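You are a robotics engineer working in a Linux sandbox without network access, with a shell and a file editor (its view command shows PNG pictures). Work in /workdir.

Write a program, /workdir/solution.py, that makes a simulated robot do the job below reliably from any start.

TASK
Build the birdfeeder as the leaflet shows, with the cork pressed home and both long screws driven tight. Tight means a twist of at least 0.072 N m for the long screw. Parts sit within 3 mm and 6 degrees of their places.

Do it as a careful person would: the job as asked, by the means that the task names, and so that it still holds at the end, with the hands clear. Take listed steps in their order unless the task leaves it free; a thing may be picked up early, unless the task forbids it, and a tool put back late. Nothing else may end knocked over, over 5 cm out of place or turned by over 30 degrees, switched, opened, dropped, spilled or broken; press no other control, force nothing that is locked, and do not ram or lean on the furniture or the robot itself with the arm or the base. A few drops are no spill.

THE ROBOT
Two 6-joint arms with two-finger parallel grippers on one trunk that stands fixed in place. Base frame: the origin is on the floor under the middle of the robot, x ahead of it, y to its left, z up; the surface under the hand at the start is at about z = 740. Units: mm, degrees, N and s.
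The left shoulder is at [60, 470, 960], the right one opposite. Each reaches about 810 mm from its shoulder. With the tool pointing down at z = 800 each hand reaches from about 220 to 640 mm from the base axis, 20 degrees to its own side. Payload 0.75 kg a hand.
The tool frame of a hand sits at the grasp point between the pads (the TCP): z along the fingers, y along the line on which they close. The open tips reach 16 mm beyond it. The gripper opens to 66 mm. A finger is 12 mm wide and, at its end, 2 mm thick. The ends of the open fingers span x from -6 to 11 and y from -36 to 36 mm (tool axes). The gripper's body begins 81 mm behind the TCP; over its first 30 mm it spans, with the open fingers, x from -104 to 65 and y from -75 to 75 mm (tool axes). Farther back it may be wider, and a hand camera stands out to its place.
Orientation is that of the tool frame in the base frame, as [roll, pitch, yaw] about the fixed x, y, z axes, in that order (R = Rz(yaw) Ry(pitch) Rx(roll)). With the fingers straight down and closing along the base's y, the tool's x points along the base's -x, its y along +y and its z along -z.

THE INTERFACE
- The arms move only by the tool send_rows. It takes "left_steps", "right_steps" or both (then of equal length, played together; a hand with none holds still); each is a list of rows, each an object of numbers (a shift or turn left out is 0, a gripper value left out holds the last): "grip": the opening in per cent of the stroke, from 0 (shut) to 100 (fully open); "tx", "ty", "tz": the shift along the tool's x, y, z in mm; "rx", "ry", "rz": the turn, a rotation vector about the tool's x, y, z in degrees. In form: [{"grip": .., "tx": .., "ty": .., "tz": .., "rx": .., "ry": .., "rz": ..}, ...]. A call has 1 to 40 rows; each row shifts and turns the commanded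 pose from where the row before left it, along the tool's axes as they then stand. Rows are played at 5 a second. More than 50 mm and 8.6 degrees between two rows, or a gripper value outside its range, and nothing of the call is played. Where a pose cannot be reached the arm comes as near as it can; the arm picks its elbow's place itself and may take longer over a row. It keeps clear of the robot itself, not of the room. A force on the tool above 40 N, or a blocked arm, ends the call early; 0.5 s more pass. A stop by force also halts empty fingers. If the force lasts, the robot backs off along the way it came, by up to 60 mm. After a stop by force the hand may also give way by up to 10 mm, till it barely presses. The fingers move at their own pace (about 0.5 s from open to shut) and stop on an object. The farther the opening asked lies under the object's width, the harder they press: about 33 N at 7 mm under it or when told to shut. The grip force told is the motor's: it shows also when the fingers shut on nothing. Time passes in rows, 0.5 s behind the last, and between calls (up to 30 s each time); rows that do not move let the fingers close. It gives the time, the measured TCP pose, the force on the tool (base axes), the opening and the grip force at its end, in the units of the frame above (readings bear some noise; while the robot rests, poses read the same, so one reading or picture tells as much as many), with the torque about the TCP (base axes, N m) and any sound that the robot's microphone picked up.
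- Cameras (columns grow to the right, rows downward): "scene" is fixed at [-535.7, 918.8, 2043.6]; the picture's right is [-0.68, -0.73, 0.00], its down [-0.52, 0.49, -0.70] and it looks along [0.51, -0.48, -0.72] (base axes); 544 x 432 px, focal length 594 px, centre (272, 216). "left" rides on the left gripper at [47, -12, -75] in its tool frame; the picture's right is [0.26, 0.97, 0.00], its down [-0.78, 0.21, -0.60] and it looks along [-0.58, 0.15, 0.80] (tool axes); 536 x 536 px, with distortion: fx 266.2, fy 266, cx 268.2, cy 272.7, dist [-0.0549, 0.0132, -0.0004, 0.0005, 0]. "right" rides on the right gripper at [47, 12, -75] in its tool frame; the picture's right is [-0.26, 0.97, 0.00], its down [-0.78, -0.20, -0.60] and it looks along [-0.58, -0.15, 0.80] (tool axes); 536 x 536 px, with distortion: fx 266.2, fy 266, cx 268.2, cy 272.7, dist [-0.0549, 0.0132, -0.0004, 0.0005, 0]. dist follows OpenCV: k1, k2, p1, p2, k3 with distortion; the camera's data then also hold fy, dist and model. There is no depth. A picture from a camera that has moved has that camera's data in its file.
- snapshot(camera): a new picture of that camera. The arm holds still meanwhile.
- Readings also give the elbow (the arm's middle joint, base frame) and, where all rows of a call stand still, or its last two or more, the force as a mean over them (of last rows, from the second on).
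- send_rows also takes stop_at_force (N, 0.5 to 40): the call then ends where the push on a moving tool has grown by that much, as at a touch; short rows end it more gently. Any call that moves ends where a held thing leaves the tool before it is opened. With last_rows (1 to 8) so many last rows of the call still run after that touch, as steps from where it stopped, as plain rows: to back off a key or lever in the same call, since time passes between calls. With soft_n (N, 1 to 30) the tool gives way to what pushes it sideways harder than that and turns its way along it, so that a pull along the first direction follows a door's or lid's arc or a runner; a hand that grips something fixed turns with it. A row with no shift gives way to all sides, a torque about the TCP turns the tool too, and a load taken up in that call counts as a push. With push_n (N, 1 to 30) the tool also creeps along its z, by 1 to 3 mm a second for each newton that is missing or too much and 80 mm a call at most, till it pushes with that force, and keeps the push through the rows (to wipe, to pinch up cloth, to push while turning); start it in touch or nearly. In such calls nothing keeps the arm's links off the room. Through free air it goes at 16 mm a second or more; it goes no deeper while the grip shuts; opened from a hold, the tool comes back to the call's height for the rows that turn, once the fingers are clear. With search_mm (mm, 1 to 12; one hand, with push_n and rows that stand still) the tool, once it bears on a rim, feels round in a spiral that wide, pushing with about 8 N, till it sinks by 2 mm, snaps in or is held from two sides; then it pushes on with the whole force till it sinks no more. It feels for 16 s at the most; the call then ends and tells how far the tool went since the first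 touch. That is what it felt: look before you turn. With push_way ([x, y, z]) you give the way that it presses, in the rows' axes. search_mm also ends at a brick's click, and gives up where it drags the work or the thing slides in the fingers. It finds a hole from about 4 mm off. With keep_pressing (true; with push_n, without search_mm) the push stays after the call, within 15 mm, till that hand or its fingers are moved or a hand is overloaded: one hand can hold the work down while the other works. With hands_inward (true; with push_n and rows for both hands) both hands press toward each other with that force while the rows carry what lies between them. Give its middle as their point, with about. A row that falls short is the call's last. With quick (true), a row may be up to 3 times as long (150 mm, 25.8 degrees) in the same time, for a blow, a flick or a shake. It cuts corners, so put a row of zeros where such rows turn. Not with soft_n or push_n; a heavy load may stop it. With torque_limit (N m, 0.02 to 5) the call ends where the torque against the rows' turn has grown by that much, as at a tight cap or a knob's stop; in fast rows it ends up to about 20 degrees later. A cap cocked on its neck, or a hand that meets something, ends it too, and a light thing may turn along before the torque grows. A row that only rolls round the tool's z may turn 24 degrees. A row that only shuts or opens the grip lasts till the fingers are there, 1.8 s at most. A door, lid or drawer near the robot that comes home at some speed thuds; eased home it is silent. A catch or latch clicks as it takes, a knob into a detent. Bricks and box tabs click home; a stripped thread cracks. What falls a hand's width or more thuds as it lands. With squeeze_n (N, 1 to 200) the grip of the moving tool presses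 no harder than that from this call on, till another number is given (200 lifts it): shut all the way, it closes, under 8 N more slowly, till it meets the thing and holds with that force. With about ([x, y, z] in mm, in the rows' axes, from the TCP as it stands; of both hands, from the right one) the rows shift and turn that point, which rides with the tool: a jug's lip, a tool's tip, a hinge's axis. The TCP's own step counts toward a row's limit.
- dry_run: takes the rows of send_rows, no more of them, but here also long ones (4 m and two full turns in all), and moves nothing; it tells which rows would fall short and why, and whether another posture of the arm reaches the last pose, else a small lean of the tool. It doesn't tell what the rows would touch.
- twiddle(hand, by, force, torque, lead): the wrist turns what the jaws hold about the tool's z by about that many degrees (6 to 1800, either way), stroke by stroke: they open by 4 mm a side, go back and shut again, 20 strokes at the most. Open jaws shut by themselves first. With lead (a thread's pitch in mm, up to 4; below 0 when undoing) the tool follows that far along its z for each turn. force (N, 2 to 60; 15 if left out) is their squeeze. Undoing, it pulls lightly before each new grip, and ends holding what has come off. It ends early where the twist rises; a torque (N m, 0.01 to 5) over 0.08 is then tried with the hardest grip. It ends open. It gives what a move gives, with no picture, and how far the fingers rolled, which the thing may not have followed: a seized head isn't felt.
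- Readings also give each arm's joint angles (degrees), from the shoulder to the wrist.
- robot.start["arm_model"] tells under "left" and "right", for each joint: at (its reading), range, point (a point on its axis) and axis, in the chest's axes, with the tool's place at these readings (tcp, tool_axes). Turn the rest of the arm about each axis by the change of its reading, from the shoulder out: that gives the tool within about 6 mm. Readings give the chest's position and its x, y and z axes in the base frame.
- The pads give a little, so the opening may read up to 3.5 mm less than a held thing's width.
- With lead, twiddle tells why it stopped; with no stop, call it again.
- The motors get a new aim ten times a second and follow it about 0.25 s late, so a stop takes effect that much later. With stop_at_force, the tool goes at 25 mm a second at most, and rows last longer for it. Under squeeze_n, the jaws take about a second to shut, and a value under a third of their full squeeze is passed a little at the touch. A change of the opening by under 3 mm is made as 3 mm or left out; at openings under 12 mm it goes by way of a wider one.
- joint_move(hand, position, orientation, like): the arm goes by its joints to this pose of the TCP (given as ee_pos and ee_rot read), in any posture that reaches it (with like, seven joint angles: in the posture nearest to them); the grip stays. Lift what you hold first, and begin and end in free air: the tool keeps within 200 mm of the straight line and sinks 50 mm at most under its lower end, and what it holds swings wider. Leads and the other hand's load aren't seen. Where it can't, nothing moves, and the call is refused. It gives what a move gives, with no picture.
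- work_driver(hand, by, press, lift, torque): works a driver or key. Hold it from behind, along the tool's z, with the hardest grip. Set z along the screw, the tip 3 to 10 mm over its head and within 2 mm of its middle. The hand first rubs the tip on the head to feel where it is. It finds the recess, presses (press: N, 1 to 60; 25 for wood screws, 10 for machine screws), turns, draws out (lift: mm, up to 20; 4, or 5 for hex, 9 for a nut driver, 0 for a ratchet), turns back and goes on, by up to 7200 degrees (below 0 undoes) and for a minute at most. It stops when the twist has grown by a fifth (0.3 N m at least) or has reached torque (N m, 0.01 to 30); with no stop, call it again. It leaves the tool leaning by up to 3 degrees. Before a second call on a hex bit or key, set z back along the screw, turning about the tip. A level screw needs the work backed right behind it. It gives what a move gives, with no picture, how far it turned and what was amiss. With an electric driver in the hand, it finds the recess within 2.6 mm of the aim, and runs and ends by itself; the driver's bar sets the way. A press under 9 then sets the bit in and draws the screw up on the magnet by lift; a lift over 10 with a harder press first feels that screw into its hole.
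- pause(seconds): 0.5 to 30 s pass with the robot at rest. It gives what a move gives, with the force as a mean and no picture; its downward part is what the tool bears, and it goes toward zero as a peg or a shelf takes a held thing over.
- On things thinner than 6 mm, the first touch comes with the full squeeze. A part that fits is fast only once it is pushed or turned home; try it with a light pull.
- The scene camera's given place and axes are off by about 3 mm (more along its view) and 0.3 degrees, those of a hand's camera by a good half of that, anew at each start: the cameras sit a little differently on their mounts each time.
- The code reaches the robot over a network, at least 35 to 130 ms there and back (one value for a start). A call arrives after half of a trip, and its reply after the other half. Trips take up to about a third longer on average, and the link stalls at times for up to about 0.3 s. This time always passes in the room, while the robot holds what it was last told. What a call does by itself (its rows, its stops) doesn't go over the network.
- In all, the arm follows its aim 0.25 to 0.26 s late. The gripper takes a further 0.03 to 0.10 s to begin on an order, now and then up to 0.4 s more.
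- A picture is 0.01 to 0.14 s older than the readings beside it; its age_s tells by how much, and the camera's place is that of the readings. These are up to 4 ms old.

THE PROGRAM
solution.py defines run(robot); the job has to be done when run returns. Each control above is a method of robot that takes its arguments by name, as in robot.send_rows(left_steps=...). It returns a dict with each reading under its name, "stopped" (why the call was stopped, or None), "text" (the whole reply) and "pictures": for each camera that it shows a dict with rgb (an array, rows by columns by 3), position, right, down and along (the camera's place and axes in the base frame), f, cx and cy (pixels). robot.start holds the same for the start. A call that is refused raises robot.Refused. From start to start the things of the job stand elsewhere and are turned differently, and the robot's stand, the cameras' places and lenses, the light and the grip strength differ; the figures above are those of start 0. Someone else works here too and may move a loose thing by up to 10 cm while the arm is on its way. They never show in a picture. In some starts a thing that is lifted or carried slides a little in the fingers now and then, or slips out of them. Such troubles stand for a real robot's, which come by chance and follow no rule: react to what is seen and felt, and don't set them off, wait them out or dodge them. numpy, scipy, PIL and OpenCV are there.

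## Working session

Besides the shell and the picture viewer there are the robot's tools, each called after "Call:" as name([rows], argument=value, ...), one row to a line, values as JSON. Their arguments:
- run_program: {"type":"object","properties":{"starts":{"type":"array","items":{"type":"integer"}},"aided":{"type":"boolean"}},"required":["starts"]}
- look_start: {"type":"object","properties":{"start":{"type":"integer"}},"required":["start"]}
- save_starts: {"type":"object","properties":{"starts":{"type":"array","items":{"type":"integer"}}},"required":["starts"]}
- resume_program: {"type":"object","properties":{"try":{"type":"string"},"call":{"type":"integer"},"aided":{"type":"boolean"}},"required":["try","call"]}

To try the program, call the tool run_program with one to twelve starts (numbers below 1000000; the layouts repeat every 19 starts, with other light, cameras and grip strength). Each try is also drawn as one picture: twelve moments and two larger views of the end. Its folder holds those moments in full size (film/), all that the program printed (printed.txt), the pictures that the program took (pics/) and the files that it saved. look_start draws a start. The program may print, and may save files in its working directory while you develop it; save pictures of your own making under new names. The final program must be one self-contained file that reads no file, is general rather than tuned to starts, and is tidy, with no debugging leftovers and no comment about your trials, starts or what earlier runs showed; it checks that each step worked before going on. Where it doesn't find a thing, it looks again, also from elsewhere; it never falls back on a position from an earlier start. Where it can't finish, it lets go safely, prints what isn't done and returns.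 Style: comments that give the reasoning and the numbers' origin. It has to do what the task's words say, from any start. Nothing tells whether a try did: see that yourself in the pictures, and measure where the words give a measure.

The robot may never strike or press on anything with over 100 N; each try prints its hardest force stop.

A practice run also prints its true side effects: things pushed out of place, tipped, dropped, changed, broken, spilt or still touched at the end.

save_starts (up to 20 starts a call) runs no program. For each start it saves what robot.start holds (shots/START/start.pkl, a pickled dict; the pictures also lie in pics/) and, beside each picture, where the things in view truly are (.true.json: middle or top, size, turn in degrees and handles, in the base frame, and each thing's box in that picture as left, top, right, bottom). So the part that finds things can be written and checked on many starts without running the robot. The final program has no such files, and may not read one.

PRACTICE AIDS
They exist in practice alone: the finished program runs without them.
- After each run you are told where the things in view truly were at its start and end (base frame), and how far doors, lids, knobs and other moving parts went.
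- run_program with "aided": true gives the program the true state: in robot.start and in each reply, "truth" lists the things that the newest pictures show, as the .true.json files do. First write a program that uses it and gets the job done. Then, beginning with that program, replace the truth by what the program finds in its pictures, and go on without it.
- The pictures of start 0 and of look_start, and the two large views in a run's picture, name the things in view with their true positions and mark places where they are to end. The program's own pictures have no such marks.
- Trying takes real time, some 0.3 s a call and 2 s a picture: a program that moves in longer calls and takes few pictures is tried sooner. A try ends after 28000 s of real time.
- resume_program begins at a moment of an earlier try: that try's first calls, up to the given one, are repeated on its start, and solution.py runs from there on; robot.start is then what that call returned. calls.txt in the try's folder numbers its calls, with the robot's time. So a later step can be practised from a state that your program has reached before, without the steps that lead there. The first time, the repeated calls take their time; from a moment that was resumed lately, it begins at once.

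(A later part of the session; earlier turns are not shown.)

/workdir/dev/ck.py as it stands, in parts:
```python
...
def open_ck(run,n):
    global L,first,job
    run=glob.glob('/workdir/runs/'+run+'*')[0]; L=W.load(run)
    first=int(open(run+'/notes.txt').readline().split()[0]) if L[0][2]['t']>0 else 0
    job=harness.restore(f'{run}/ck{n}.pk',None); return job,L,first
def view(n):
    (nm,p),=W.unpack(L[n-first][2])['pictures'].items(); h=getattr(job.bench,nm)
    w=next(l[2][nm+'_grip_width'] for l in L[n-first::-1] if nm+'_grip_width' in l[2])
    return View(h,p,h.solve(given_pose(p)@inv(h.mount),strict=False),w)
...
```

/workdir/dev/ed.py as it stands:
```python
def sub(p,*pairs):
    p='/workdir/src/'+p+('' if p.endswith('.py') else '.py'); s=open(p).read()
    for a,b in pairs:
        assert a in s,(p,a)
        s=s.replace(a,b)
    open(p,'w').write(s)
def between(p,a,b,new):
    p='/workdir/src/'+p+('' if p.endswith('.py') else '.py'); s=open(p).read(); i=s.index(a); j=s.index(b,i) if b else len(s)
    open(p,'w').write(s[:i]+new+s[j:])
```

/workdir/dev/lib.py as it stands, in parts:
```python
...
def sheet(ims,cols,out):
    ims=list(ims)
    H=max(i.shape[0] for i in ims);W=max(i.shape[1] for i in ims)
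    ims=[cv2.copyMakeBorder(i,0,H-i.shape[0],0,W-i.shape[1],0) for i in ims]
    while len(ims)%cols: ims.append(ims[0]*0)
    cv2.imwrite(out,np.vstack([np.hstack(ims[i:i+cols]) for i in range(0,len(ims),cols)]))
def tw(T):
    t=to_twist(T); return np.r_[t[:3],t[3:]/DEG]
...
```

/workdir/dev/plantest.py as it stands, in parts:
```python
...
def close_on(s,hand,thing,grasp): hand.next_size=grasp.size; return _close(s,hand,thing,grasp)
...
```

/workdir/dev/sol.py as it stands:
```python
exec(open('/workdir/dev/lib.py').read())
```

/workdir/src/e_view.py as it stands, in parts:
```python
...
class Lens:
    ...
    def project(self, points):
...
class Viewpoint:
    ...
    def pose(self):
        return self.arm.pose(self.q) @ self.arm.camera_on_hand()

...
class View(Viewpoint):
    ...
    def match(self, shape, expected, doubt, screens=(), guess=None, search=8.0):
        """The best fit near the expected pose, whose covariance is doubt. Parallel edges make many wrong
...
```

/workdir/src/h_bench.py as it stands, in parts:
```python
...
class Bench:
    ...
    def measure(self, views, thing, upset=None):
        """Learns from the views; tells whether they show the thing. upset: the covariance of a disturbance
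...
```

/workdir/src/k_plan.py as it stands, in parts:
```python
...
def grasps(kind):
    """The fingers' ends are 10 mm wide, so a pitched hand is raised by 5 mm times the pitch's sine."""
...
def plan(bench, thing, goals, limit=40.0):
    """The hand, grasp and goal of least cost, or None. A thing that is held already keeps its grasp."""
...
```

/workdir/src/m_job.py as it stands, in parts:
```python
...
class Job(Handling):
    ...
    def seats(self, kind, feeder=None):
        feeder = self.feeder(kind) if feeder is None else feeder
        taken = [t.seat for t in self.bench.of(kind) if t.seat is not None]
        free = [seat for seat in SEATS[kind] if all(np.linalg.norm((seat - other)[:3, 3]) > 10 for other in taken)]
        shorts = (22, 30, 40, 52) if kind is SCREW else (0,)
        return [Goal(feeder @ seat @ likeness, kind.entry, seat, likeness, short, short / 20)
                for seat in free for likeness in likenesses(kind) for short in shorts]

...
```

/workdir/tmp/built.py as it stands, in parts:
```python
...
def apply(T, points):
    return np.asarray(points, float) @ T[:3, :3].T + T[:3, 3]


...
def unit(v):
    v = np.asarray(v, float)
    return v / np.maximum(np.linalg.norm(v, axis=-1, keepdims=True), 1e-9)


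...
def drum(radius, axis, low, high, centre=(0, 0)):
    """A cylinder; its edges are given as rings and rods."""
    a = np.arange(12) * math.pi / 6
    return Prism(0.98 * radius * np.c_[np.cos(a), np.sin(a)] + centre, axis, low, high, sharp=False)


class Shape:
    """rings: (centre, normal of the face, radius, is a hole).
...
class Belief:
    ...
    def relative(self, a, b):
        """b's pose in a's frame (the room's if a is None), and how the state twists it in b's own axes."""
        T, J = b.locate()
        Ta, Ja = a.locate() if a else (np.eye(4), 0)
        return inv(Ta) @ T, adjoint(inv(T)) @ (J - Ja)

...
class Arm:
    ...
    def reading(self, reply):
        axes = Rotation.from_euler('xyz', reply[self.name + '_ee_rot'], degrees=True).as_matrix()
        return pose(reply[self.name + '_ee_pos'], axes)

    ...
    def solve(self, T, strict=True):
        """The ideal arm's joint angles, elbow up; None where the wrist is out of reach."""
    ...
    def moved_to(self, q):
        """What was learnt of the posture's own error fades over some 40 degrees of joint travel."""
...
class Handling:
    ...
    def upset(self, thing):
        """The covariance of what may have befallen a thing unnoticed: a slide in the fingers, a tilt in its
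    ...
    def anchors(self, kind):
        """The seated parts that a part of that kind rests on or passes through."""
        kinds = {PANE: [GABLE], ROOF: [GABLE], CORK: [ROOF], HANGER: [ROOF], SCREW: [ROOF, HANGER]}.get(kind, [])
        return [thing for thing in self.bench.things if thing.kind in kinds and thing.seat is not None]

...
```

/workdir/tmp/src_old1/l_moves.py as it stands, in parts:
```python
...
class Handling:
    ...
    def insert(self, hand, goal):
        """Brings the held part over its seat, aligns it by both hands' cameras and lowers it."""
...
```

View /workdir/tmp/a.png

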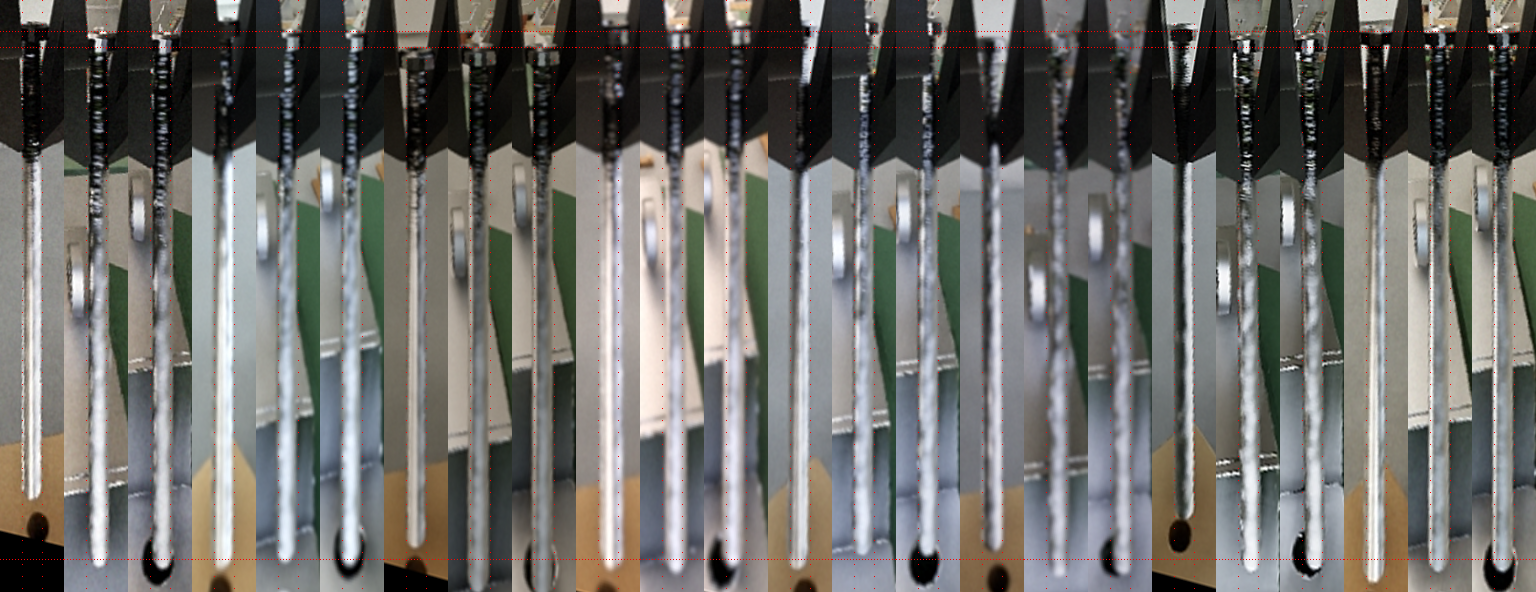

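```bash
cd /workdir; cat dev/lib.py; cat > dev/rs.py <<'E'
"python dev/rs.py TAG: replays the first looks at each held screw of run 027 with the present code; strips -> tmp/a.png"
import sys,os; sys.path.insert(0,'/workdir/dev')
import ck, sol
from ck import *
CASES=[(39,393),(39,431),(41,414),(41,443),(42,388),(43,379),(44,346),(44,384),(48,457),(48,535),(49,378),(49,440),(51,357),(51,388)]
def strip(v,T):
    eye=inv(T)[:3,3]; side=unit(np.cross(EZ,eye)); zs=np.arange(-8,140,.3); us=np.arange(-7,7,.25)
    P=(zs[:,None,None]*EZ+us[None,:,None]*side).reshape(-1,3)
    at=v.lens.project(apply(T,P)).reshape(len(zs),len(us),2).astype(np.float32)
    s=cv2.remap(v.image,at,None,cv2.INTER_CUBIC)[::-1,:,::-1].clip(0,255).astype(np.uint8).copy()
    for u in (-2.5,2.5): s[::10,int((u+7)*4)]=(0,0,255)
    for z in (0,132): s[len(zs)-1-int((z+8)/.3),::3]=(0,0,255)
    s[:,0]=255
    return s
top,bot=[],[]
for st,n0 in CASES:
    job,L,first=open_ck('027_start%d'%st,n0); b=job.bench
    thing=min([t for t in b.of(SCREW) if t.seat is None],key=lambda t:-t.pose()[0,3])
    hand,grasp,goal=plan(b,thing,job.seats(SCREW)) if 0 else (b.right,None,None)
    pend=[]; k=0; out=''
    for n in range(n0+1,n0+30):
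        name,kw,r=L[n]
        if name=='snapshot':
            v=view(n); v.arm.moved_to(v.q); pend.append(v)
            if L[n+1][0]=='snapshot': continue
            order=[thing.parent,thing] if hand.held is None else [thing] if len(pend)==1 else [job.base]+job.anchors(SCREW)+[thing]
            for t in order: b.measure(pend,t,job.upset(t))
            if hand.held is not None:
                M=[b.match(v,thing) for v in pend]; err=tw(inv(inv(grasp.T))@thing.T)
                out+=' | '+' '.join('%d/%.2f'%(m.length,m.support) if m else '-' for m in M)+' tip %.1f %.1f %.1f'%tuple(err[:3])
            if len(pend)==2:
                k+=1
                if k==2:
                    top.append(strip(pend[0],b.belief.relative(pend[0],thing)[0])); bot.append(strip(pend[1],b.belief.relative(pend[1],thing)[0])); break
            pend=[]
        else:
            for h in b.hands: h.moved_to(h.solve(h.reading(r),strict=False)); h.width=r[h.name+'_grip_width']
            rows=kw.get('right_steps',[])
            if rows==[{'grip':0.0}]:
                grasp=min(grasps(SCREW),key=lambda g:np.abs((thing.pose()@g.T-hand.pose())[:3,:3]).sum())
                hand.open_to=lambda w:hand.width; job.close_on(hand,thing,grasp)
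    print(st,n0,out,flush=True)
cv2.imwrite('/workdir/tmp/a.png',np.vstack([np.hstack(top),np.hstack(bot)]))
E
python dev/rs.py
```

```text
import os
os.environ.setdefault('OMP_NUM_THREADS','1'); os.environ.setdefault('OPENBLAS_NUM_THREADS','1')
import glob, pickle, time, sys
for _f in sorted(glob.glob('/workdir/src/*.py')):
    exec(compile(open(_f).read(), _f, 'exec'))
np.set_printoptions(precision=2, suppress=True, linewidth=170)
cv2.setNumThreads(1)
def overlay(view, items, scale=2, rot=True, label=''):
    "items: (shape, T in camera frame, screens, colour)"
    im=np.clip(view.image,0,255).astype(np.uint8)[:,:,::-1]
    im=cv2.resize(im,None,fx=scale,fy=scale,interpolation=cv2.INTER_CUBIC)
    for shape,T,screens,col in items:
        rows=view.visible(shape,T,screens)
        if len(rows):
            for u,v in (view.lens.project(apply(T,rows[:,:3]))+.5)*scale-.5:
                im[min(int(round(v)),im.shape[0]-1),min(int(round(u)),im.shape[1]-1)]=col
    if rot: im=im[::-1,::-1].copy()
    cv2.putText(im,label,(3,14),0,0.5,(0,255,255),1)
    return im
def sheet(ims,cols,out):
    ims=list(ims)
    H=max(i.shape[0] for i in ims);W=max(i.shape[1] for i in ims)
    ims=[cv2.copyMakeBorder(i,0,H-i.shape[0],0,W-i.shape[1],0) for i in ims]
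    while len(ims)%cols: ims.append(ims[0]*0)
    cv2.imwrite(out,np.vstack([np.hstack(ims[i:i+cols]) for i in range(0,len(ims),cols)]))
def tw(T):
    t=to_twist(T); return np.r_[t[:3],t[3:]/DEG]
def sds(P):
    t=np.sqrt(np.diag(P)); return np.r_[t[:3],t[3:]/DEG]
def scatter(sets,label='',W=300,H=240):
    im=np.full((H,W,3),255,np.uint8); X=np.concatenate([s[0] for s in sets]); Y=np.concatenate([s[1] for s in sets])
    x0,x1,y0,y1=X.min(),X.max()+1e-6,Y.min(),Y.max()+1e-6
    for x,y,c in sets:
        for a,b in zip(x,y): cv2.circle(im,(int(5+(a-x0)/(x1-x0)*(W-10)),int(H-5-(b-y0)/(y1-y0)*(H-25))),2,c,-1)
    cv2.putText(im,'%s x%.2f..%.2f y%.2f..%.2f'%(label,x0,x1,y0,y1),(2,12),0,.4,(0,0,0)); cv2.rectangle(im,(0,0),(W-1,H-1),(150,150,150)); return im

NOTEF=[None]; CLOCK=[None]
def note(*a):
    c=CLOCK[0]
    line=('%3d %4.0f '%(c.n,c.last['t']) if c else '')+' '.join(np.array2string(x,precision=1 if np.abs(x).max()>20 else 2,separator=' ').replace('  ',' ') if isinstance(x,np.ndarray) else '%.2f'%x if isinstance(x,float) else str(x) for x in a)
    if NOTEF[0]: NOTEF[0].write(line+'\n'); NOTEF[0].flush()
    else: print(line)
DOWN_T=pose(axes=DOWN)
CHECK=[None]
def checkpoint(job,what):
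    if CHECK[0]: CHECK[0](job,what)
FITF=[None]
def record(back,*a):
    if FITF[0]: pickle.dump((CLOCK[0].n-back,)+a,FITF[0]); FITF[0].flush()
  see r screw block  249 [ 5.39 -0.67 -0.59 -0.01 -0.02 -0.64]
  see r screw  112 [-0.37 0.18 -0.32 -0.83 -0.15 -0.04]
  see r screw block MOVED 230 > 323 [ 0.13 -0.68 0.23 0.06 -0.03 0.21]
  see r screw  151 [-0.2  0.05 0.01 -0.03 0.11 -0.04]
grip screw 3.10 [ 0.54 0.6 -0.63 -0.18 -0.15 0.3 ]
  see r screw MOVED 136 > 259 [ 1.37 12.95 -0.06 5.66 -0.7  0.24]
  see rl base  628 [ 0.03 -0.02 0.02 0.  -0.  0.01]
  see rl roof  1271 [-0.02 0.09 -0.06 -0.01 0.  -0.01]
  see rl hanger  774 [-0.43 -0.04 -0.02 0.19 -0.02 -0.07]
  see rl screw MOVED 268 > 320 [ -0.57 -10.09  2.75 -3.99  0.5  -0.2 ]
  see rl base  602 [-0. 0. 0. -0. -0. 0.]
  see rl roof  1366 [ 0.02 -0.12 0.13 -0.02 -0.01 -0.02]
  see rl hanger  821 [-0.13 -0.02 0.03 -0.02 0.  0. ]
  see rl screw  289 [-0.07 -0.09 0.13 -0.01 0.05 -0.02]
39 393  | 284/0.69 tip 1.3 12.4 -0.2 | 178/0.48 141/0.53 tip 0.7 2.2 1.6 | 155/0.42 136/0.51 tip 0.6 2.1 1.8
  see r screw block MOVED 197 > 242 [-1.33 0.22 -0.52 -0.09 -0.09 0.62]
  see r screw  109 [-0.08 -0.14 0.23 0.71 -0.23 -0. ]
  see r screw block  303 [-0.04 0.05 0.36 -0.04 -0.02 0.13]
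  see r screw  120 [ 0.11 -0.1 -0.37 0.04 -0.05 -0.02]
grip screw 2.80 [-0.35 1.31 0.75 -0.29 -0.27 0.26]
  see r screw MOVED 184 > 248 [ 1.68 14.23 0.16 5.42 -0.93 0.32]
  see rl base  734 [ 0.04 -0.01 -0.01 0.  0.  0. ]
  see rl roof  598 [-0.68 0.52 -0.14 0.01 -0.01 0.04]
  see rl hanger  289 [ 0.02 -0.  0.05 0.02 0.01 0.02]
  see rl screw MOVED 253 > 328 [ -1.34 -14.79  1.95 -7.35  0.77 -0.16]
  see rl base  720 [-0. 0. -0. 0. 0. 0.]
  see rl roof  734 [-0.08 0.01 0.05 -0.02 -0.01 -0. ]
  see rl hanger  405 [-0.05 0.11 0.08 -0.  0.02 0. ]
  see rl screw  246 [ 0.03 0.02 0.06 -0.08 -0.01 0. ]
39 431  | 282/0.68 tip 1.6 15.5 0.6 | 153/0.41 177/0.68 tip 0.2 0.5 0.9 | 121/0.37 125/0.52 tip 0.3 0.5 1.0
  see r screw block  174 [ 0.74 -0.15 0.15 -0.05 -0.01 0.02]
  see r screw  75 [-0.51 0.2  0.28 -0.04 -1.23 0.02]
  see r screw block  209 [-0.11 -0.09 0.06 -0.03 -0.01 0.12]
  see r screw MOVED 0 > 145 [-1.76 0.7 -2.63 1.33 0.94 0. ]
grip screw 2.40 [0.47 0.04 0.4 0.01 0.18 0.26]
  see r screw MOVED 135 > 209 [-0.1  1.29 0.63 -1.59 1.19 -0.1 ]
  see rl base  361 [ 0.13 -0.02 0.05 -0.  -0.01 -0.02]
  see rl roof  963 [ 0.24 -0.17 -0.06 -0.01 -0.03 0.03]
  see rl hanger MOVED 633 > 871 [ 0.39 0.84 0.31 -0.26 -0.  0.44]
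  see rl screw  259 [ 1.84 2.12 3.52 -0.05 0.01 0.04]
  see rl base  328 [ 0.05 -0.01 0.02 0.  -0.  -0. ]
  see rl roof  936 [ 0.1  0.07 0.05 0.01 -0.02 0.01]
  see rl hanger  941 [ 0.07 -0.03 0.08 -0.02 -0.  0. ]
  see rl screw  225 [-0.2 -0.36 0.03 -0.16 0.08 0. ]
41 414  | 219/0.61 tip -0.3 0.9 1.2 | 138/0.38 122/0.56 tip 1.6 3.2 4.7 | 157/0.43 71/0.39 tip 1.5 2.9 4.9
  see rl base  562 [ 0.03 -0.  -0.  0.  0.  0. ]
  see rl roof  633 [-0.42 0.05 -0.24 0.  0.01 0.02]
  see rl hanger MOVED 191 > 328 [ 1.95 -0.68 -0.04 0.  0.03 0.14]
  see rl screw MOVED 24 > 42 [-0.73 1.75 -0.02 -0.27 -0.26 0.01]Traceback (most recent call last):
  File "/workdir/dev/rs.py", line 29, in <module>
    M=[b.match(v,thing) for v in pend]; err=tw(inv(inv(grasp.T))@thing.T)
                                                       ^^^^^^^
AttributeError: 'NoneType' object has no attribute 'T'
```

```bash
cd /workdir; python - <<'E'
exec(open('dev/ed.py').read())
sub('dev/rs.py',("(41,443),","(41,474),"),("top,bot=[],[]","top,bot=[],[]; sol.NOTEF[0]=open('/workdir/tmp/rs.txt','w')\nexec(sys.argv[1] if len(sys.argv)>1 else '',vars(sol))"),
 ("    hand,grasp,goal=plan(b,thing,job.seats(SCREW)) if 0 else (b.right,None,None)\n","    hand=b.right\n    if hand.held: continue\n"))
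E
for r in 2.25 2.5; do python dev/rs.py "SCREW.shape=Shape([drum(2, 2, 0, 128), drum(4.5, 2, 128, 132)],[((0, 0, 131.8), EZ, 4.4, False), ((0, 0, 128), -EZ, 4.4, False), ((0,0,0.5),-EZ,2.2,False)],[((0, 0, 2), (0, 0, 127), $r, $r), ((0, 0, 128), (0, 0, 132), 4.5, 4.5)], step=2)" > tmp/rs$r.out & done; wait; cat tmp/rs2.25.out; echo; cat tmp/rs2.5.out
```

```text
  see r screw block  249 [ 5.39 -0.67 -0.59 -0.01 -0.02 -0.64]
  see r screw  112 [-0.37 0.18 -0.32 -0.83 -0.15 -0.04]
  see r screw block MOVED 230 > 323 [ 0.13 -0.68 0.23 0.06 -0.03 0.21]
  see r screw  151 [-0.2  0.05 0.01 -0.03 0.11 -0.04]
grip screw 3.10 [ 0.54 0.6 -0.63 -0.18 -0.15 0.3 ]
  see r screw MOVED 136 > 259 [ 1.37 12.95 -0.06 5.66 -0.7  0.24]
  see rl base  628 [ 0.03 -0.02 0.02 0.  -0.  0.01]
  see rl roof  1271 [-0.02 0.09 -0.06 -0.01 0.  -0.01]
  see rl hanger  774 [-0.43 -0.04 -0.02 0.19 -0.02 -0.07]
  see rl screw MOVED 268 > 320 [ -0.57 -10.09  2.75 -3.99  0.5  -0.2 ]
  see rl base  602 [-0. 0. 0. -0. -0. 0.]
  see rl roof  1366 [ 0.02 -0.12 0.13 -0.02 -0.01 -0.02]
  see rl hanger  821 [-0.13 -0.02 0.03 -0.02 0.  0. ]
  see rl screw  289 [-0.07 -0.09 0.13 -0.01 0.05 -0.02]
39 393  | 284/0.69 tip 1.3 12.4 -0.2 | 178/0.48 141/0.53 tip 0.7 2.2 1.6 | 155/0.42 136/0.51 tip 0.6 2.1 1.8
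  see r screw block MOVED 197 > 242 [-1.33 0.22 -0.52 -0.09 -0.09 0.62]
  see r screw  109 [-0.08 -0.14 0.23 0.71 -0.23 -0. ]
  see r screw block  303 [-0.04 0.05 0.36 -0.04 -0.02 0.13]
  see r screw  120 [ 0.11 -0.1 -0.37 0.04 -0.05 -0.02]
grip screw 2.80 [-0.35 1.31 0.75 -0.29 -0.27 0.26]
  see r screw MOVED 184 > 248 [ 1.68 14.23 0.16 5.42 -0.93 0.32]
  see rl base  734 [ 0.04 -0.01 -0.01 0.  0.  0. ]
  see rl roof  598 [-0.68 0.52 -0.14 0.01 -0.01 0.04]
  see rl hanger  289 [ 0.02 -0.  0.05 0.02 0.01 0.02]
  see rl screw MOVED 253 > 328 [ -1.34 -14.79  1.95 -7.35  0.77 -0.16]
  see rl base  720 [-0. 0. -0. 0. 0. 0.]
  see rl roof  734 [-0.08 0.01 0.05 -0.02 -0.01 -0. ]
  see rl hanger  405 [-0.05 0.11 0.08 -0.  0.02 0. ]
  see rl screw  246 [ 0.03 0.02 0.06 -0.08 -0.01 0. ]
39 431  | 282/0.68 tip 1.6 15.5 0.6 | 153/0.41 177/0.68 tip 0.2 0.5 0.9 | 121/0.37 125/0.52 tip 0.3 0.5 1.0
  see r screw block  174 [ 0.74 -0.15 0.15 -0.05 -0.01 0.02]
  see r screw  75 [-0.51 0.2  0.28 -0.04 -1.23 0.02]
  see r screw block  209 [-0.11 -0.09 0.06 -0.03 -0.01 0.12]
  see r screw MOVED 0 > 145 [-1.76 0.7 -2.63 1.33 0.94 0. ]
grip screw 2.40 [0.47 0.04 0.4 0.01 0.18 0.26]
  see r screw MOVED 135 > 209 [-0.1  1.29 0.63 -1.59 1.19 -0.1 ]
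  see rl base  361 [ 0.13 -0.02 0.05 -0.  -0.01 -0.02]
  see rl roof  963 [ 0.24 -0.17 -0.06 -0.01 -0.03 0.03]
  see rl hanger MOVED 633 > 871 [ 0.39 0.84 0.31 -0.26 -0.  0.44]
  see rl screw  259 [ 1.84 2.12 3.52 -0.05 0.01 0.04]
  see rl base  328 [ 0.05 -0.01 0.02 0.  -0.  -0. ]
  see rl roof  936 [ 0.1  0.07 0.05 0.01 -0.02 0.01]
  see rl hanger  941 [ 0.07 -0.03 0.08 -0.02 -0.  0. ]
  see rl screw  225 [-0.2 -0.36 0.03 -0.16 0.08 0. ]
41 414  | 219/0.61 tip -0.3 0.9 1.2 | 138/0.38 122/0.56 tip 1.6 3.2 4.7 | 157/0.43 71/0.39 tip 1.5 2.9 4.9
  see rl base  562 [ 0.03 -0.  -0.  0.  0.  0. ]
  see rl roof  633 [-0.42 0.05 -0.24 0.  0.01 0.02]
  see rl hanger MOVED 191 > 328 [ 1.95 -0.68 -0.04 0.  0.03 0.14]
  see rl screw MOVED 24 > 42 [-0.73 1.75 -0.02 -0.27 -0.26 0.01]

  see r screw block  249 [ 5.39 -0.67 -0.59 -0.01 -0.02 -0.64]
  see r screw  112 [-0.37 0.18 -0.32 -0.83 -0.15 -0.04]
  see r screw block MOVED 230 > 323 [ 0.13 -0.68 0.23 0.06 -0.03 0.21]
  see r screw  151 [-0.2  0.05 0.01 -0.03 0.11 -0.04]
grip screw 3.10 [ 0.54 0.6 -0.63 -0.18 -0.15 0.3 ]
  see r screw MOVED 136 > 259 [ 1.37 12.95 -0.06 5.66 -0.7  0.24]
  see rl base  628 [ 0.03 -0.02 0.02 0.  -0.  0.01]
  see rl roof  1271 [-0.02 0.09 -0.06 -0.01 0.  -0.01]
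  see rl hanger  774 [-0.43 -0.04 -0.02 0.19 -0.02 -0.07]
  see rl screw MOVED 268 > 320 [ -0.57 -10.09  2.75 -3.99  0.5  -0.2 ]
  see rl base  602 [-0. 0. 0. -0. -0. 0.]
  see rl roof  1366 [ 0.02 -0.12 0.13 -0.02 -0.01 -0.02]
  see rl hanger  821 [-0.13 -0.02 0.03 -0.02 0.  0. ]
  see rl screw  289 [-0.07 -0.09 0.13 -0.01 0.05 -0.02]
39 393  | 284/0.69 tip 1.3 12.4 -0.2 | 178/0.48 141/0.53 tip 0.7 2.2 1.6 | 155/0.42 136/0.51 tip 0.6 2.1 1.8
  see r screw block MOVED 197 > 242 [-1.33 0.22 -0.52 -0.09 -0.09 0.62]
  see r screw  109 [-0.08 -0.14 0.23 0.71 -0.23 -0. ]
  see r screw block  303 [-0.04 0.05 0.36 -0.04 -0.02 0.13]
  see r screw  120 [ 0.11 -0.1 -0.37 0.04 -0.05 -0.02]
grip screw 2.80 [-0.35 1.31 0.75 -0.29 -0.27 0.26]
  see r screw MOVED 184 > 248 [ 1.68 14.23 0.16 5.42 -0.93 0.32]
  see rl base  734 [ 0.04 -0.01 -0.01 0.  0.  0. ]
  see rl roof  598 [-0.68 0.52 -0.14 0.01 -0.01 0.04]
  see rl hanger  289 [ 0.02 -0.  0.05 0.02 0.01 0.02]
  see rl screw MOVED 253 > 328 [ -1.34 -14.79  1.95 -7.35  0.77 -0.16]
  see rl base  720 [-0. 0. -0. 0. 0. 0.]
  see rl roof  734 [-0.08 0.01 0.05 -0.02 -0.01 -0. ]
  see rl hanger  405 [-0.05 0.11 0.08 -0.  0.02 0. ]
  see rl screw  246 [ 0.03 0.02 0.06 -0.08 -0.01 0. ]
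39 431  | 282/0.68 tip 1.6 15.5 0.6 | 153/0.41 177/0.68 tip 0.2 0.5 0.9 | 121/0.37 125/0.52 tip 0.3 0.5 1.0
  see r screw block  174 [ 0.74 -0.15 0.15 -0.05 -0.01 0.02]
  see r screw  75 [-0.51 0.2  0.28 -0.04 -1.23 0.02]
  see r screw block  209 [-0.11 -0.09 0.06 -0.03 -0.01 0.12]
  see r screw MOVED 0 > 145 [-1.76 0.7 -2.63 1.33 0.94 0. ]
grip screw 2.40 [0.47 0.04 0.4 0.01 0.18 0.26]
  see r screw MOVED 135 > 209 [-0.1  1.29 0.63 -1.59 1.19 -0.1 ]
  see rl base  361 [ 0.13 -0.02 0.05 -0.  -0.01 -0.02]
  see rl roof  963 [ 0.24 -0.17 -0.06 -0.01 -0.03 0.03]
  see rl hanger MOVED 633 > 871 [ 0.39 0.84 0.31 -0.26 -0.  0.44]
  see rl screw  259 [ 1.84 2.12 3.52 -0.05 0.01 0.04]
  see rl base  328 [ 0.05 -0.01 0.02 0.  -0.  -0. ]
  see rl roof  936 [ 0.1  0.07 0.05 0.01 -0.02 0.01]
  see rl hanger  941 [ 0.07 -0.03 0.08 -0.02 -0.  0. ]
  see rl screw  225 [-0.2 -0.36 0.03 -0.16 0.08 0. ]
41 414  | 219/0.61 tip -0.3 0.9 1.2 | 138/0.38 122/0.56 tip 1.6 3.2 4.7 | 157/0.43 71/0.39 tip 1.5 2.9 4.9
  see rl base  562 [ 0.03 -0.  -0.  0.  0.  0. ]
  see rl roof  633 [-0.42 0.05 -0.24 0.  0.01 0.02]
  see rl hanger MOVED 191 > 328 [ 1.95 -0.68 -0.04 0.  0.03 0.14]
  see rl screw MOVED 24 > 42 [-0.73 1.75 -0.02 -0.27 -0.26 0.01]Traceback (most recent call last):
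  File "<stdin>", line 2, in <module>
  File "<string>", line 2, in sub
FileNotFoundError: [Errno 2] No such file or directory: '/workdir/src/dev/rs.py'
Traceback (most recent call last):
  File "/workdir/dev/rs.py", line 29, in <module>
    M=[b.match(v,thing) for v in pend]; err=tw(inv(inv(grasp.T))@thing.T)
                                                       ^^^^^^^
AttributeError: 'NoneType' object has no attribute 'T'
Traceback (most recent call last):
  File "/workdir/dev/rs.py", line 29, in <module>
    M=[b.match(v,thing) for v in pend]; err=tw(inv(inv(grasp.T))@thing.T)
                                                       ^^^^^^^
AttributeError: 'NoneType' object has no attribute 'T'
```

```bash
cd /workdir; python - <<'E' || exit
exec(open('dev/ed.py').read())
sub('../dev/rs.py',("(41,443),","(41,474),"),("top,bot=[],[]","top,bot=[],[]; sol.NOTEF[0]=open('/workdir/tmp/rs.txt','w')\nexec(sys.argv[1] if len(sys.argv)>1 else '',vars(sol))"),
 ("    hand,grasp,goal=plan(b,thing,job.seats(SCREW)) if 0 else (b.right,None,None)\n","    hand=b.right\n    if hand.held: continue\n"))
E
for r in 2.25 2.5; do python dev/rs.py "SCREW.shape=Shape([drum(2, 2, 0, 128), drum(4.5, 2, 128, 132)],[((0, 0, 131.8), EZ, 4.4, False), ((0, 0, 128), -EZ, 4.4, False), ((0,0,0.5),-EZ,2.2,False)],[((0, 0, 2), (0, 0, 127), $r, $r), ((0, 0, 128), (0, 0, 132), 4.5, 4.5)], step=2)" > tmp/rs$r.out 2>&1 & done; wait; tail -15 tmp/rs2.25.out; echo; tail -15 tmp/rs2.5.out
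```

```text
41 474  | 248/0.62 tip -0.4 1.8 -0.6 | 139/0.35 124/0.49 tip -0.3 2.3 -0.0 | 141/0.35 107/0.43 tip -0.2 2.4 0.1
42 388  | 208/0.51 tip -0.6 -0.3 -5.5 | 145/0.36 108/0.48 tip -0.5 0.4 -4.5 | 168/0.43 110/0.49 tip -0.8 2.7 -4.5
43 379  | 175/0.46 tip -0.1 -4.2 -3.0 | 125/0.33 125/0.52 tip -0.6 1.6 5.4 | 121/0.32 144/0.61 tip -0.6 1.6 5.3
44 346  | 246/0.62 tip 3.2 4.6 3.2 | 190/0.51 160/0.64 tip -0.0 1.0 4.1 | 170/0.45 160/0.63 tip -0.1 1.0 4.1
44 384  | 264/0.62 tip 0.8 8.9 3.2 | 142/0.37 122/0.69 tip -1.0 1.8 1.6 | 127/0.41 121/0.65 tip -0.9 1.8 1.6
Traceback (most recent call last):
  File "/workdir/dev/rs.py", line 18, in <module>
    job,L,first=open_ck('027_start%d'%st,n0); b=job.bench
                ~~~~~~~^^^^^^^^^^^^^^^^^^^^^
  File "/workdir/dev/ck.py", line 9, in open_ck
    job=harness.restore(f'{run}/ck{n}.pk',None); return job,L,first
  File "/workdir/dev/harness.py", line 32, in restore
    with open(path,'rb') as f: return Un(f,robot).load()
         ~~~~^^^^^^^^^^^
FileNotFoundError: [Errno 2] No such file or directory: '/workdir/runs/027_start48/ck457.pk'

41 474  | 231/0.58 tip 0.1 1.8 -0.7 | 157/0.39 84/0.33 tip 0.2 2.3 -0.1 | 143/0.36 99/0.40 tip 0.2 2.3 0.1
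42 388  | 141/0.39 tip -1.7 -7.7 -3.7 | 239/0.58 109/0.46 tip -0.2 1.2 -3.2 | 216/0.53 100/0.43 tip -0.2 2.2 -1.5
43 379  | 252/0.64 tip 1.2 8.3 -0.7 | 185/0.47 88/0.37 tip 0.1 1.6 0.2 | 210/0.53 107/0.46 tip 0.0 1.4 0.5
44 346  | 250/0.66 tip -1.1 -1.0 1.0 | 164/0.44 111/0.44 tip 0.1 0.5 3.9 | 148/0.40 124/0.49 tip 0.1 0.6 4.0
44 384  | 261/0.68 tip -0.8 0.5 2.4 | 204/0.53 65/0.37 tip -0.7 0.8 2.8 | 174/0.56 75/0.42 tip -0.7 1.0 3.1
Traceback (most recent call last):
  File "/workdir/dev/rs.py", line 18, in <module>
    job,L,first=open_ck('027_start%d'%st,n0); b=job.bench
                ~~~~~~~^^^^^^^^^^^^^^^^^^^^^
  File "/workdir/dev/ck.py", line 9, in open_ck
    job=harness.restore(f'{run}/ck{n}.pk',None); return job,L,first
  File "/workdir/dev/harness.py", line 32, in restore
    with open(path,'rb') as f: return Un(f,robot).load()
         ~~~~^^^^^^^^^^^
FileNotFoundError: [Errno 2] No such file or directory: '/workdir/runs/027_start48/ck457.pk'
```

```bash
cd /workdir; ls runs/027_start48/ck4* runs/027_start48/ck5* | tr '\n' ' '; python - <<'E' || exit
exec(open('dev/ed.py').read())
sub('../dev/rs.py',("(48,457),(48,535),","(48,456),(48,534),"),("range(n0+1,n0+30)","range(n0+1,min(n0+100,len(L)))"),
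("""                if k==2:
                    top.append(strip(pend[0],b.belief.relative(pend[0],thing)[0])); bot.append(strip(pend[1],b.belief.relative(pend[1],thing)[0])); break
""","""                top.append(strip(pend[0],b.belief.relative(pend[0],thing)[0])); bot.append(strip(pend[1],b.belief.relative(pend[1],thing)[0]))
                cv2.putText(bot[-1],str(n),(2,12),0,.45,(0,255,255)); cv2.putText(bot[-1],str(st),(2,26),0,.45,(0,255,255))
"""),
("            if rows==[{'grip':0.0}]:","            if hand.held and hand.width>8: break\n            if rows==[{'grip':0.0}]:"),
("cv2.imwrite('/workdir/tmp/a.png',np.vstack([np.hstack(top),np.hstack(bot)]))","sheet([s[130:] if 0 else s for s in bot],28,'/workdir/tmp/a.png'); sheet(top,28,'/workdir/tmp/b.png')"),
("out+=' | '+' '.join('%d/%.2f'%(m.length,m.support) if m else '-' for m in M)+' tip %.1f %.1f %.1f'%tuple(err[:3])","out+=' | '+' '.join('%.0f'%(100*m.support) if m else '-' for m in M)+' (%.0f %.0f %.0f)'%tuple(err[:3])"))
sub('c_parts.py',("""Shape([drum(2, 2, 0, 128), drum(4.5, 2, 128, 132)],
                            [((0, 0, 131.8), EZ, 4.4, False), ((0, 0, 128), -EZ, 4.4, False)],
                            [((0, 0, 2), (0, 0, 127), 2, 2), ((0, 0, 128), (0, 0, 132), 4.5, 4.5)], step=2),""",
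"""Shape([drum(2, 2, 0, 128), drum(4.5, 2, 128, 132)],
                            [((0, 0, 131.8), EZ, 4.4, False), ((0, 0, 128), -EZ, 4.4, False), ((0, 0, 0.5), -EZ, 2.1, False)],
                            [((0, 0, 2), (0, 0, 127), 2.35, 2.35), ((0, 0, 128), (0, 0, 132), 4.5, 4.5)], step=2),"""))
E
grep -n "=====" runs/027_start48/notes.txt | tail -9; grep -c . runs/027_start48/notes.txt; python dev/tr.py 027_start48 412 460 screw all | cut -c1-250
```

```text
runs/027_start48/ck412.pk runs/027_start48/ck422.pk runs/027_start48/ck449.pk runs/027_start48/ck517.pk runs/027_start48/ck526.pk runs/027_start48/ck582.pk runs/027_start48/ck59.pk runs/027_start48/ck596.pk 441:412  964 ===== the screw
453:422  992 ===== the screw
465:449 1063 ===== the screw
539:517 1234 ===== the screw
550:526 1259 ===== the screw
613:582 1393 ===== pushing the feeder
635:596 1446 ===== driving a screw
670:622 1509 ===== driving a screw
694:639 1555 ===== putting the driver back
707
412 snap  see rl base 421 [-0.04 0.14 -0.08 0.01 0. -0. ];  see rl roof 1101 [ 0.15 -0.16 -0.03 0.01 -0. 0.01];  see rl hanger 853 [-0.71 1.5 -0.13 0.37 0.62 0.18]; seated? hanger || 
415 snap  see r screw block 203 [ 0.57 -0.65 -0.39 -0.01 -0.05 0.59];  see r screw MOVED 57 > 81 [-0.66 1.57 -0.98 -1.67 0.73 0.01] 
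417 snap  see r screw block 228 [-0.09 0.33 0.27 -0.04 -0.03 -0.17];  see r screw 169 [ 0.91 2.41 5.17 -2.45 -0.01 -0.02];  settle [ 5.89 -0.28 -2.73] 
418 send  settle [-0.78 1.94 0.74] 
419 send  settle [-2.73 -0.1 -0.21] 
420 send  settle [-1.23 1.46 0.38] 
421 send grip screw 0.00 [ 1.24 0.52 -1.18 0.15 0.24 -0.21] 
422 send TROUBLE the screw the grasp missed the screw; ===== the screw 
428 snap still screw 0.17 
442 snap still screw 0.30; plan screw right cost 2.74 grasp [ 31.3 -31.3 86. ] goal [344.4 -44.5 755.9] -179.80 30 
444 snap  see r screw block 198 [ 0.22 -0.47 -0.12 -0.03 -0.04 0.01];  see r screw 84 [-0.09 0.85 -0.01 0.1 0.01 0. ] 
446 snap  see r screw block 244 [-0.3 0.15 0.25 -0.02 -0.01 -0.02];  see r screw MOVED 112 > 160 [-1.24 2.11 -3.21 -1.22 1.07 0. ];  settle [1.9 0.32 3.38] 
447 send  settle [-1.2 -0.11 0.84] 
448 send grip screw 0.00 [-0.44 0.22 -1.51 0.25 0.06 0. ] 
449 send TROUBLE the screw the grasp missed the screw; ===== the screw 
457 snap still screw 0.22; plan screw right cost 2.74 grasp [ 31.3 -31.3 86. ] goal [344.3 -44.5 755.9] -179.81 30 
459 snap  see r screw block 189 [ 0.08 -0.39 -0.11 -0.03 -0.03 0.02];  see r screw MOVED 78 > 104 [-3.43 0.53 1.38 -0.62 1.05 -0. ] 
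```

```bash
cd /workdir; cat src/j_survey.py
```

```text
# ----------------------------------------------------------------------------
# The survey: views from above, which calibrate the arms on the base and cover the table.
# ----------------------------------------------------------------------------
LOW, HIGH = (170, -500), (750, 590)   # the corners of the table's part that is within reach
CELLS = np.array([(x, y, TABLE + 15.0) for x in range(LOW[0] + 10, HIGH[0], 25) for y in range(LOW[1], HIGH[1], 25)])
# Large and plain things first: each hides its own edges from the search for the next.
STOCK = ((LEAFLET, 1), (ROOF, 1), (DRIVER, 1), (DRIVER_BLOCK, 1), (SCREW_BLOCK, 1), (PERCH_RACK, 1), (GABLE, 2), (WEDGE, 1),
         (PANE_RACK, 1), (PERCH, 2), (CORK, 1), (HANGER, 1))


def lying(kind, mm, degrees):
    """The deviations of a thing that rests on the table; a round one has no yaw to be unsure of."""
    return spread((mm, mm, 0.2), (0.1, 0.1, degrees if kind.symmetry > 15 else 0.1))


class Survey:
    def __init__(self, bench):
        self.bench, self.views, self.base = bench, [], None
        self.seen = np.zeros(len(CELLS))
        self.outlooks = {hand: self.draw_outlooks(hand) for hand in bench.hands}

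    def draw_outlooks(self, hand):
        """Viewpoints drawn at random high over the hand's side: joints, how well each cell shows, camera."""
        space, random, found = Space(hand, UNSEEN), np.random.default_rng(1), []
        point = Viewpoint(hand, hand.q, OPENING)
        while len(found) < 400:
            x, y, z, yaw, pitch, roll = random.uniform((200, -20, 1010, -130, -25, -20), (560, 560, 1090, 130, 35, 20))
            point.q = hand.joints_for(pose((x, y * hand.side, z), facing(yaw, pitch, roll)), margin=12)
            if point.q is not None and point.q[4] > 25 and abs(point.q[3]) < 70 and space.room(point.q, OPENING) >= BERTH:
                found.append((point.q, self.quality(point), point.pose()))
        return found

    @staticmethod
    def quality(point):
        """For each cell: 1 where a millimetre of it covers 0.6 pixels or more."""
        T = point.pose()
        sight = CELLS - T[:3, 3]
        density = point.lens.focal[0] ** 2 * -sight[:, 2] / np.linalg.norm(sight, axis=1) ** 3
        return np.minimum(density / 0.6 ** 2, 1) * point.shows(apply(inv(T), CELLS))

    def view_from(self, hand, merit):
        """Takes a picture from the outlook of most merit for the way there. None is used twice."""
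        outlooks = self.outlooks[hand]
        outlooks.sort(key=lambda outlook: merit(*outlook) / (1 + np.abs(outlook[0] - hand.q).max() / 250))
        q = outlooks.pop()[0]
        self.bench.make_way(hand, [q])
        self.bench.travel(hand, q, OPENING)
        self.views.append(self.bench.snap(hand))
        self.seen += self.quality(self.views[-1])
        return self.views[-1]

    def calibrate(self, hand):
        """Four views of the base from unlike postures. Till then the camera may be 6 degrees off, so the
        base is searched for in each picture anew."""
        point, postures = Viewpoint(hand, hand.q, OPENING), []
        middle = np.linalg.norm(CELLS[:, :2] - (460, 20), axis=1) < 200

        def merit(q, cells, camera):
            if self.base is None:
                return np.minimum(cells, np.maximum(1.2 - self.seen, 0.1))[middle].sum()
            points = apply(inv(camera) @ self.base.T, BASE.shape.wire[::20])
            unlike = min([80] + [np.linalg.norm((q - p) * (1, 1, 1, 1.5, 1.5, 0.5)) for p in postures])
            return point.shows(points).mean() ** 3 / np.linalg.norm(points.mean(0)) * unlike

        for _ in range(9):
            if self.sight_base(self.view_from(hand, merit)):
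                postures.append(hand.q)
            if len(postures) == 4:
                return
        raise Trouble(f'the {hand.name} camera did not find the base')

    def sight_base(self, view):
        centre, span = (np.array([460, 20]), 200) if self.base is None else (self.base.T[:2, 3], 110)
        for T, _ in Chart([view], centre - span, centre + span, blur=4).places(BASE, 2):
            guess, doubt = inv(view.pose()) @ T, np.diag(spread(20, 5) ** 2)
            match = view.match(BASE.shape, guess, doubt, search=12)
            if match and match.support > 0.55 and match.length > 600:
                if self.base is None:
                    self.base = self.bench.add(BASE, T, lying(BASE, 30, 10))
                elif np.linalg.norm((T - self.base.T)[:2, 3]) > 45:
                    self.base.put(None, T, lying(BASE, 30, 10))
                turned = abs(wrap(yaw_of(T) - yaw_of(self.base.T))) > 90
                return self.bench.absorb([view], self.base, match.T @ flat(0, 0, 0, 180 * turned)) > 0
        return False

    def cover(self, hand, wanted, worth):
        """More views while one brings that many cells nearer to what is wanted of each."""
        def gain(q, cells, camera):
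            return np.minimum(cells, np.maximum(wanted - self.seen, 0)).sum()

        while max(gain(*outlook) for outlook in self.outlooks[hand]) > worth:
            view = self.view_from(hand, gain)
            if self.base.parent is None and not self.base.lost:
                self.bench.absorb([view], self.base)

    def examine(self, kind, T, thing=None):
        """The support that the four best views give to a thing near that pose, and the pose that they fit."""
        sights = []
        for view in self.views:
            expected, screens = inv(view.pose()) @ T, self.bench.screens(view, thing)[:-1]
            rows = view.visible(kind.shape, expected, screens, stride=4)
            if len(rows) > 3:
                sights.append((Edges(view.lens, rows, expected, 4 * kind.shape.step).share.sum(), view, expected, screens))
        shown, due, twist = 1e-6, 100.0, np.zeros(6)
        for _, view, expected, screens in sorted(sights, key=lambda sight: -sight[0])[:4]:
            match = view.match(kind.shape, expected, np.diag(spread((4, 4, 1.5), (0.4, 0.4, 3)) ** 2), screens)
            if match:
                shown, due = shown + match.length, due + match.length / max(match.support, 1e-3)
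                twist += match.length * to_twist(inv(expected) @ match.T)
        return shown / due, T @ from_twist(twist / shown * (1, 1, 0, 0, 0, 1))

    def fits_in(self, kind, T):
        """No two things share a place, but for a driver's shaft and the hole in its block."""
        drivers = self.bench.of(DRIVER) if kind is DRIVER_BLOCK else []
        if drivers and np.abs(np.abs(apply(inv(T), drivers[0].pose()[:3, 3])[:2]) - (41.5, 0)).max() > 12:
            return False
        return all(gap(kind.shape, T, thing.shape, thing.pose(), 0) > -3.5
                   for thing in self.bench.things if not thing.missing() and thing not in drivers)

    def find(self, kind, count, low=LOW, high=HIGH):
        """Up to that many poses of things of the kind that are not known yet."""
        known = [(thing.shape, thing.pose()) for thing in self.bench.things if not thing.missing()]
        if kind is LEAFLET:
            places = Chart(self.views, (600, -100), (900, 450), known, reach=220).places(kind, 12, (-125, -55))
        else:
            places = Chart(self.views, low, high, known).places(kind, 12)
        turns = (0, 180) if kind is GABLE else (0,)
        rated = []
        for T, score in places:
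            # A clear favourite needs no rivals; the leaflet's long edge leaves it free to slide.
            sure = sum(support > 1.5 * kind.least for _, support, _ in rated) >= count
            if score < 0.04 or sure and score < (0.8 if kind is LEAFLET else 0.9) * places[count - 1][1]:
                break
            support, T = max((self.examine(kind, T @ flat(0, 0, 0, yaw)) for yaw in turns), key=lambda fit: fit[0])
            if support > kind.least and self.fits_in(kind, T):
                rated.append((score * support ** 2, support, T))
        found = []
        for merit, support, T in sorted(rated, key=lambda rating: -rating[0]):
            note('find', kind.name, merit / support ** 2, support, T[:3, 3], yaw_of(T))  # DEV
            if all(gap(kind.shape, T, kind.shape, other, 0) >= 0 and np.linalg.norm((T - other)[:3, 3]) > 10 for other in found):
                found.append(T)
        return found[:count]

    def fill(self, holder):
        """Racks and blocks tell where their contents stand; the close look before a grasp confirms it."""
        add = self.bench.add
        if holder.kind is PANE_RACK:
            for s in SIGNS:
                add(PANE, pose((0, s * 30, 7.8)), spread((2, 0.5, 0.3), (1, 0.1, 0.3)), holder)
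        elif holder.kind is SCREW_BLOCK:
            for s in SIGNS:
                add(SCREW, pose((s * 25, 0, 6)), spread(0.5, (0.7, 0.7, 0.1)), holder)
        elif holder.kind is DRIVER_BLOCK:
            driver, = self.bench.of(DRIVER)
            x = math.copysign(41.5, apply(inv(holder.T), driver.T[:3, 3])[0])
            driver.put(holder, pose((x, 0, 6)), spread(1, (0.7, 0.7, 3)))
            add(HAND_DRIVER, pose((-x, 0, 0)), spread(1, 1), holder)

    def take_stock(self):
        """Finds everything; while something is missing the table is covered more densely."""
        bench = self.bench
        bench.park(bench.right)
        for wanted in (1.8, 3.0, 4.2):
            for hand in bench.hands:
                if wanted < 2:
                    self.calibrate(hand)
                self.cover(hand, wanted * (CELLS[:, 1] > (0 if hand is bench.left else -np.inf)), 25)
                bench.park(hand)
            for kind, count in STOCK:
                if len(bench.of(kind)) < count and (kind is not DRIVER_BLOCK or bench.of(DRIVER)):
                    for T in self.find(kind, count - len(bench.of(kind))):
                        self.fill(bench.add(kind, T, lying(kind, 3, 2)))
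            missing = [kind.name for kind, count in STOCK if len(bench.of(kind)) < count]
            if not missing:
                bench.unseen, self.views = [], []
                return
        raise Trouble('not found: ' + ', '.join(missing))

    def find_again(self, thing):
        """Looks for a thing that did not show where it was thought to be: there and around first, then everywhere."""
        last, bench = thing.pose()[:2, 3], self.bench
        self.views, self.seen = [], np.zeros(len(CELLS))
        for reach, wanted in ((170, 1.8), (300, 2.5), (1200, 3.0)):
            near = np.abs(CELLS[:, :2] - last).max(1) < reach
            for hand in sorted(bench.hands, key=lambda hand: -hand.side * last[1]):
                if hand.held is None:
                    self.cover(hand, wanted * near, 0.08 * min(near.sum(), 300))
            thing.lost = False
            support, T = self.examine(thing.kind, thing.pose(), thing)
            note('still', thing.kind.name, support)  # DEV
            if support > 1.2 * thing.kind.least:
                thing.T = thing.T @ inv(thing.pose()) @ T
                bench.belief.loosen(thing.block, lying(thing.kind, 2, 2))
                return
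            thing.lost = True
            for T in self.find(thing.kind, 1, np.maximum(last - reach, LOW), np.minimum(last + reach, HIGH)):
                thing.put(None, T, lying(thing.kind, 3, 2))
                thing.lost = False
                return
        raise Trouble(f'the {thing.kind.name} is lost')
```

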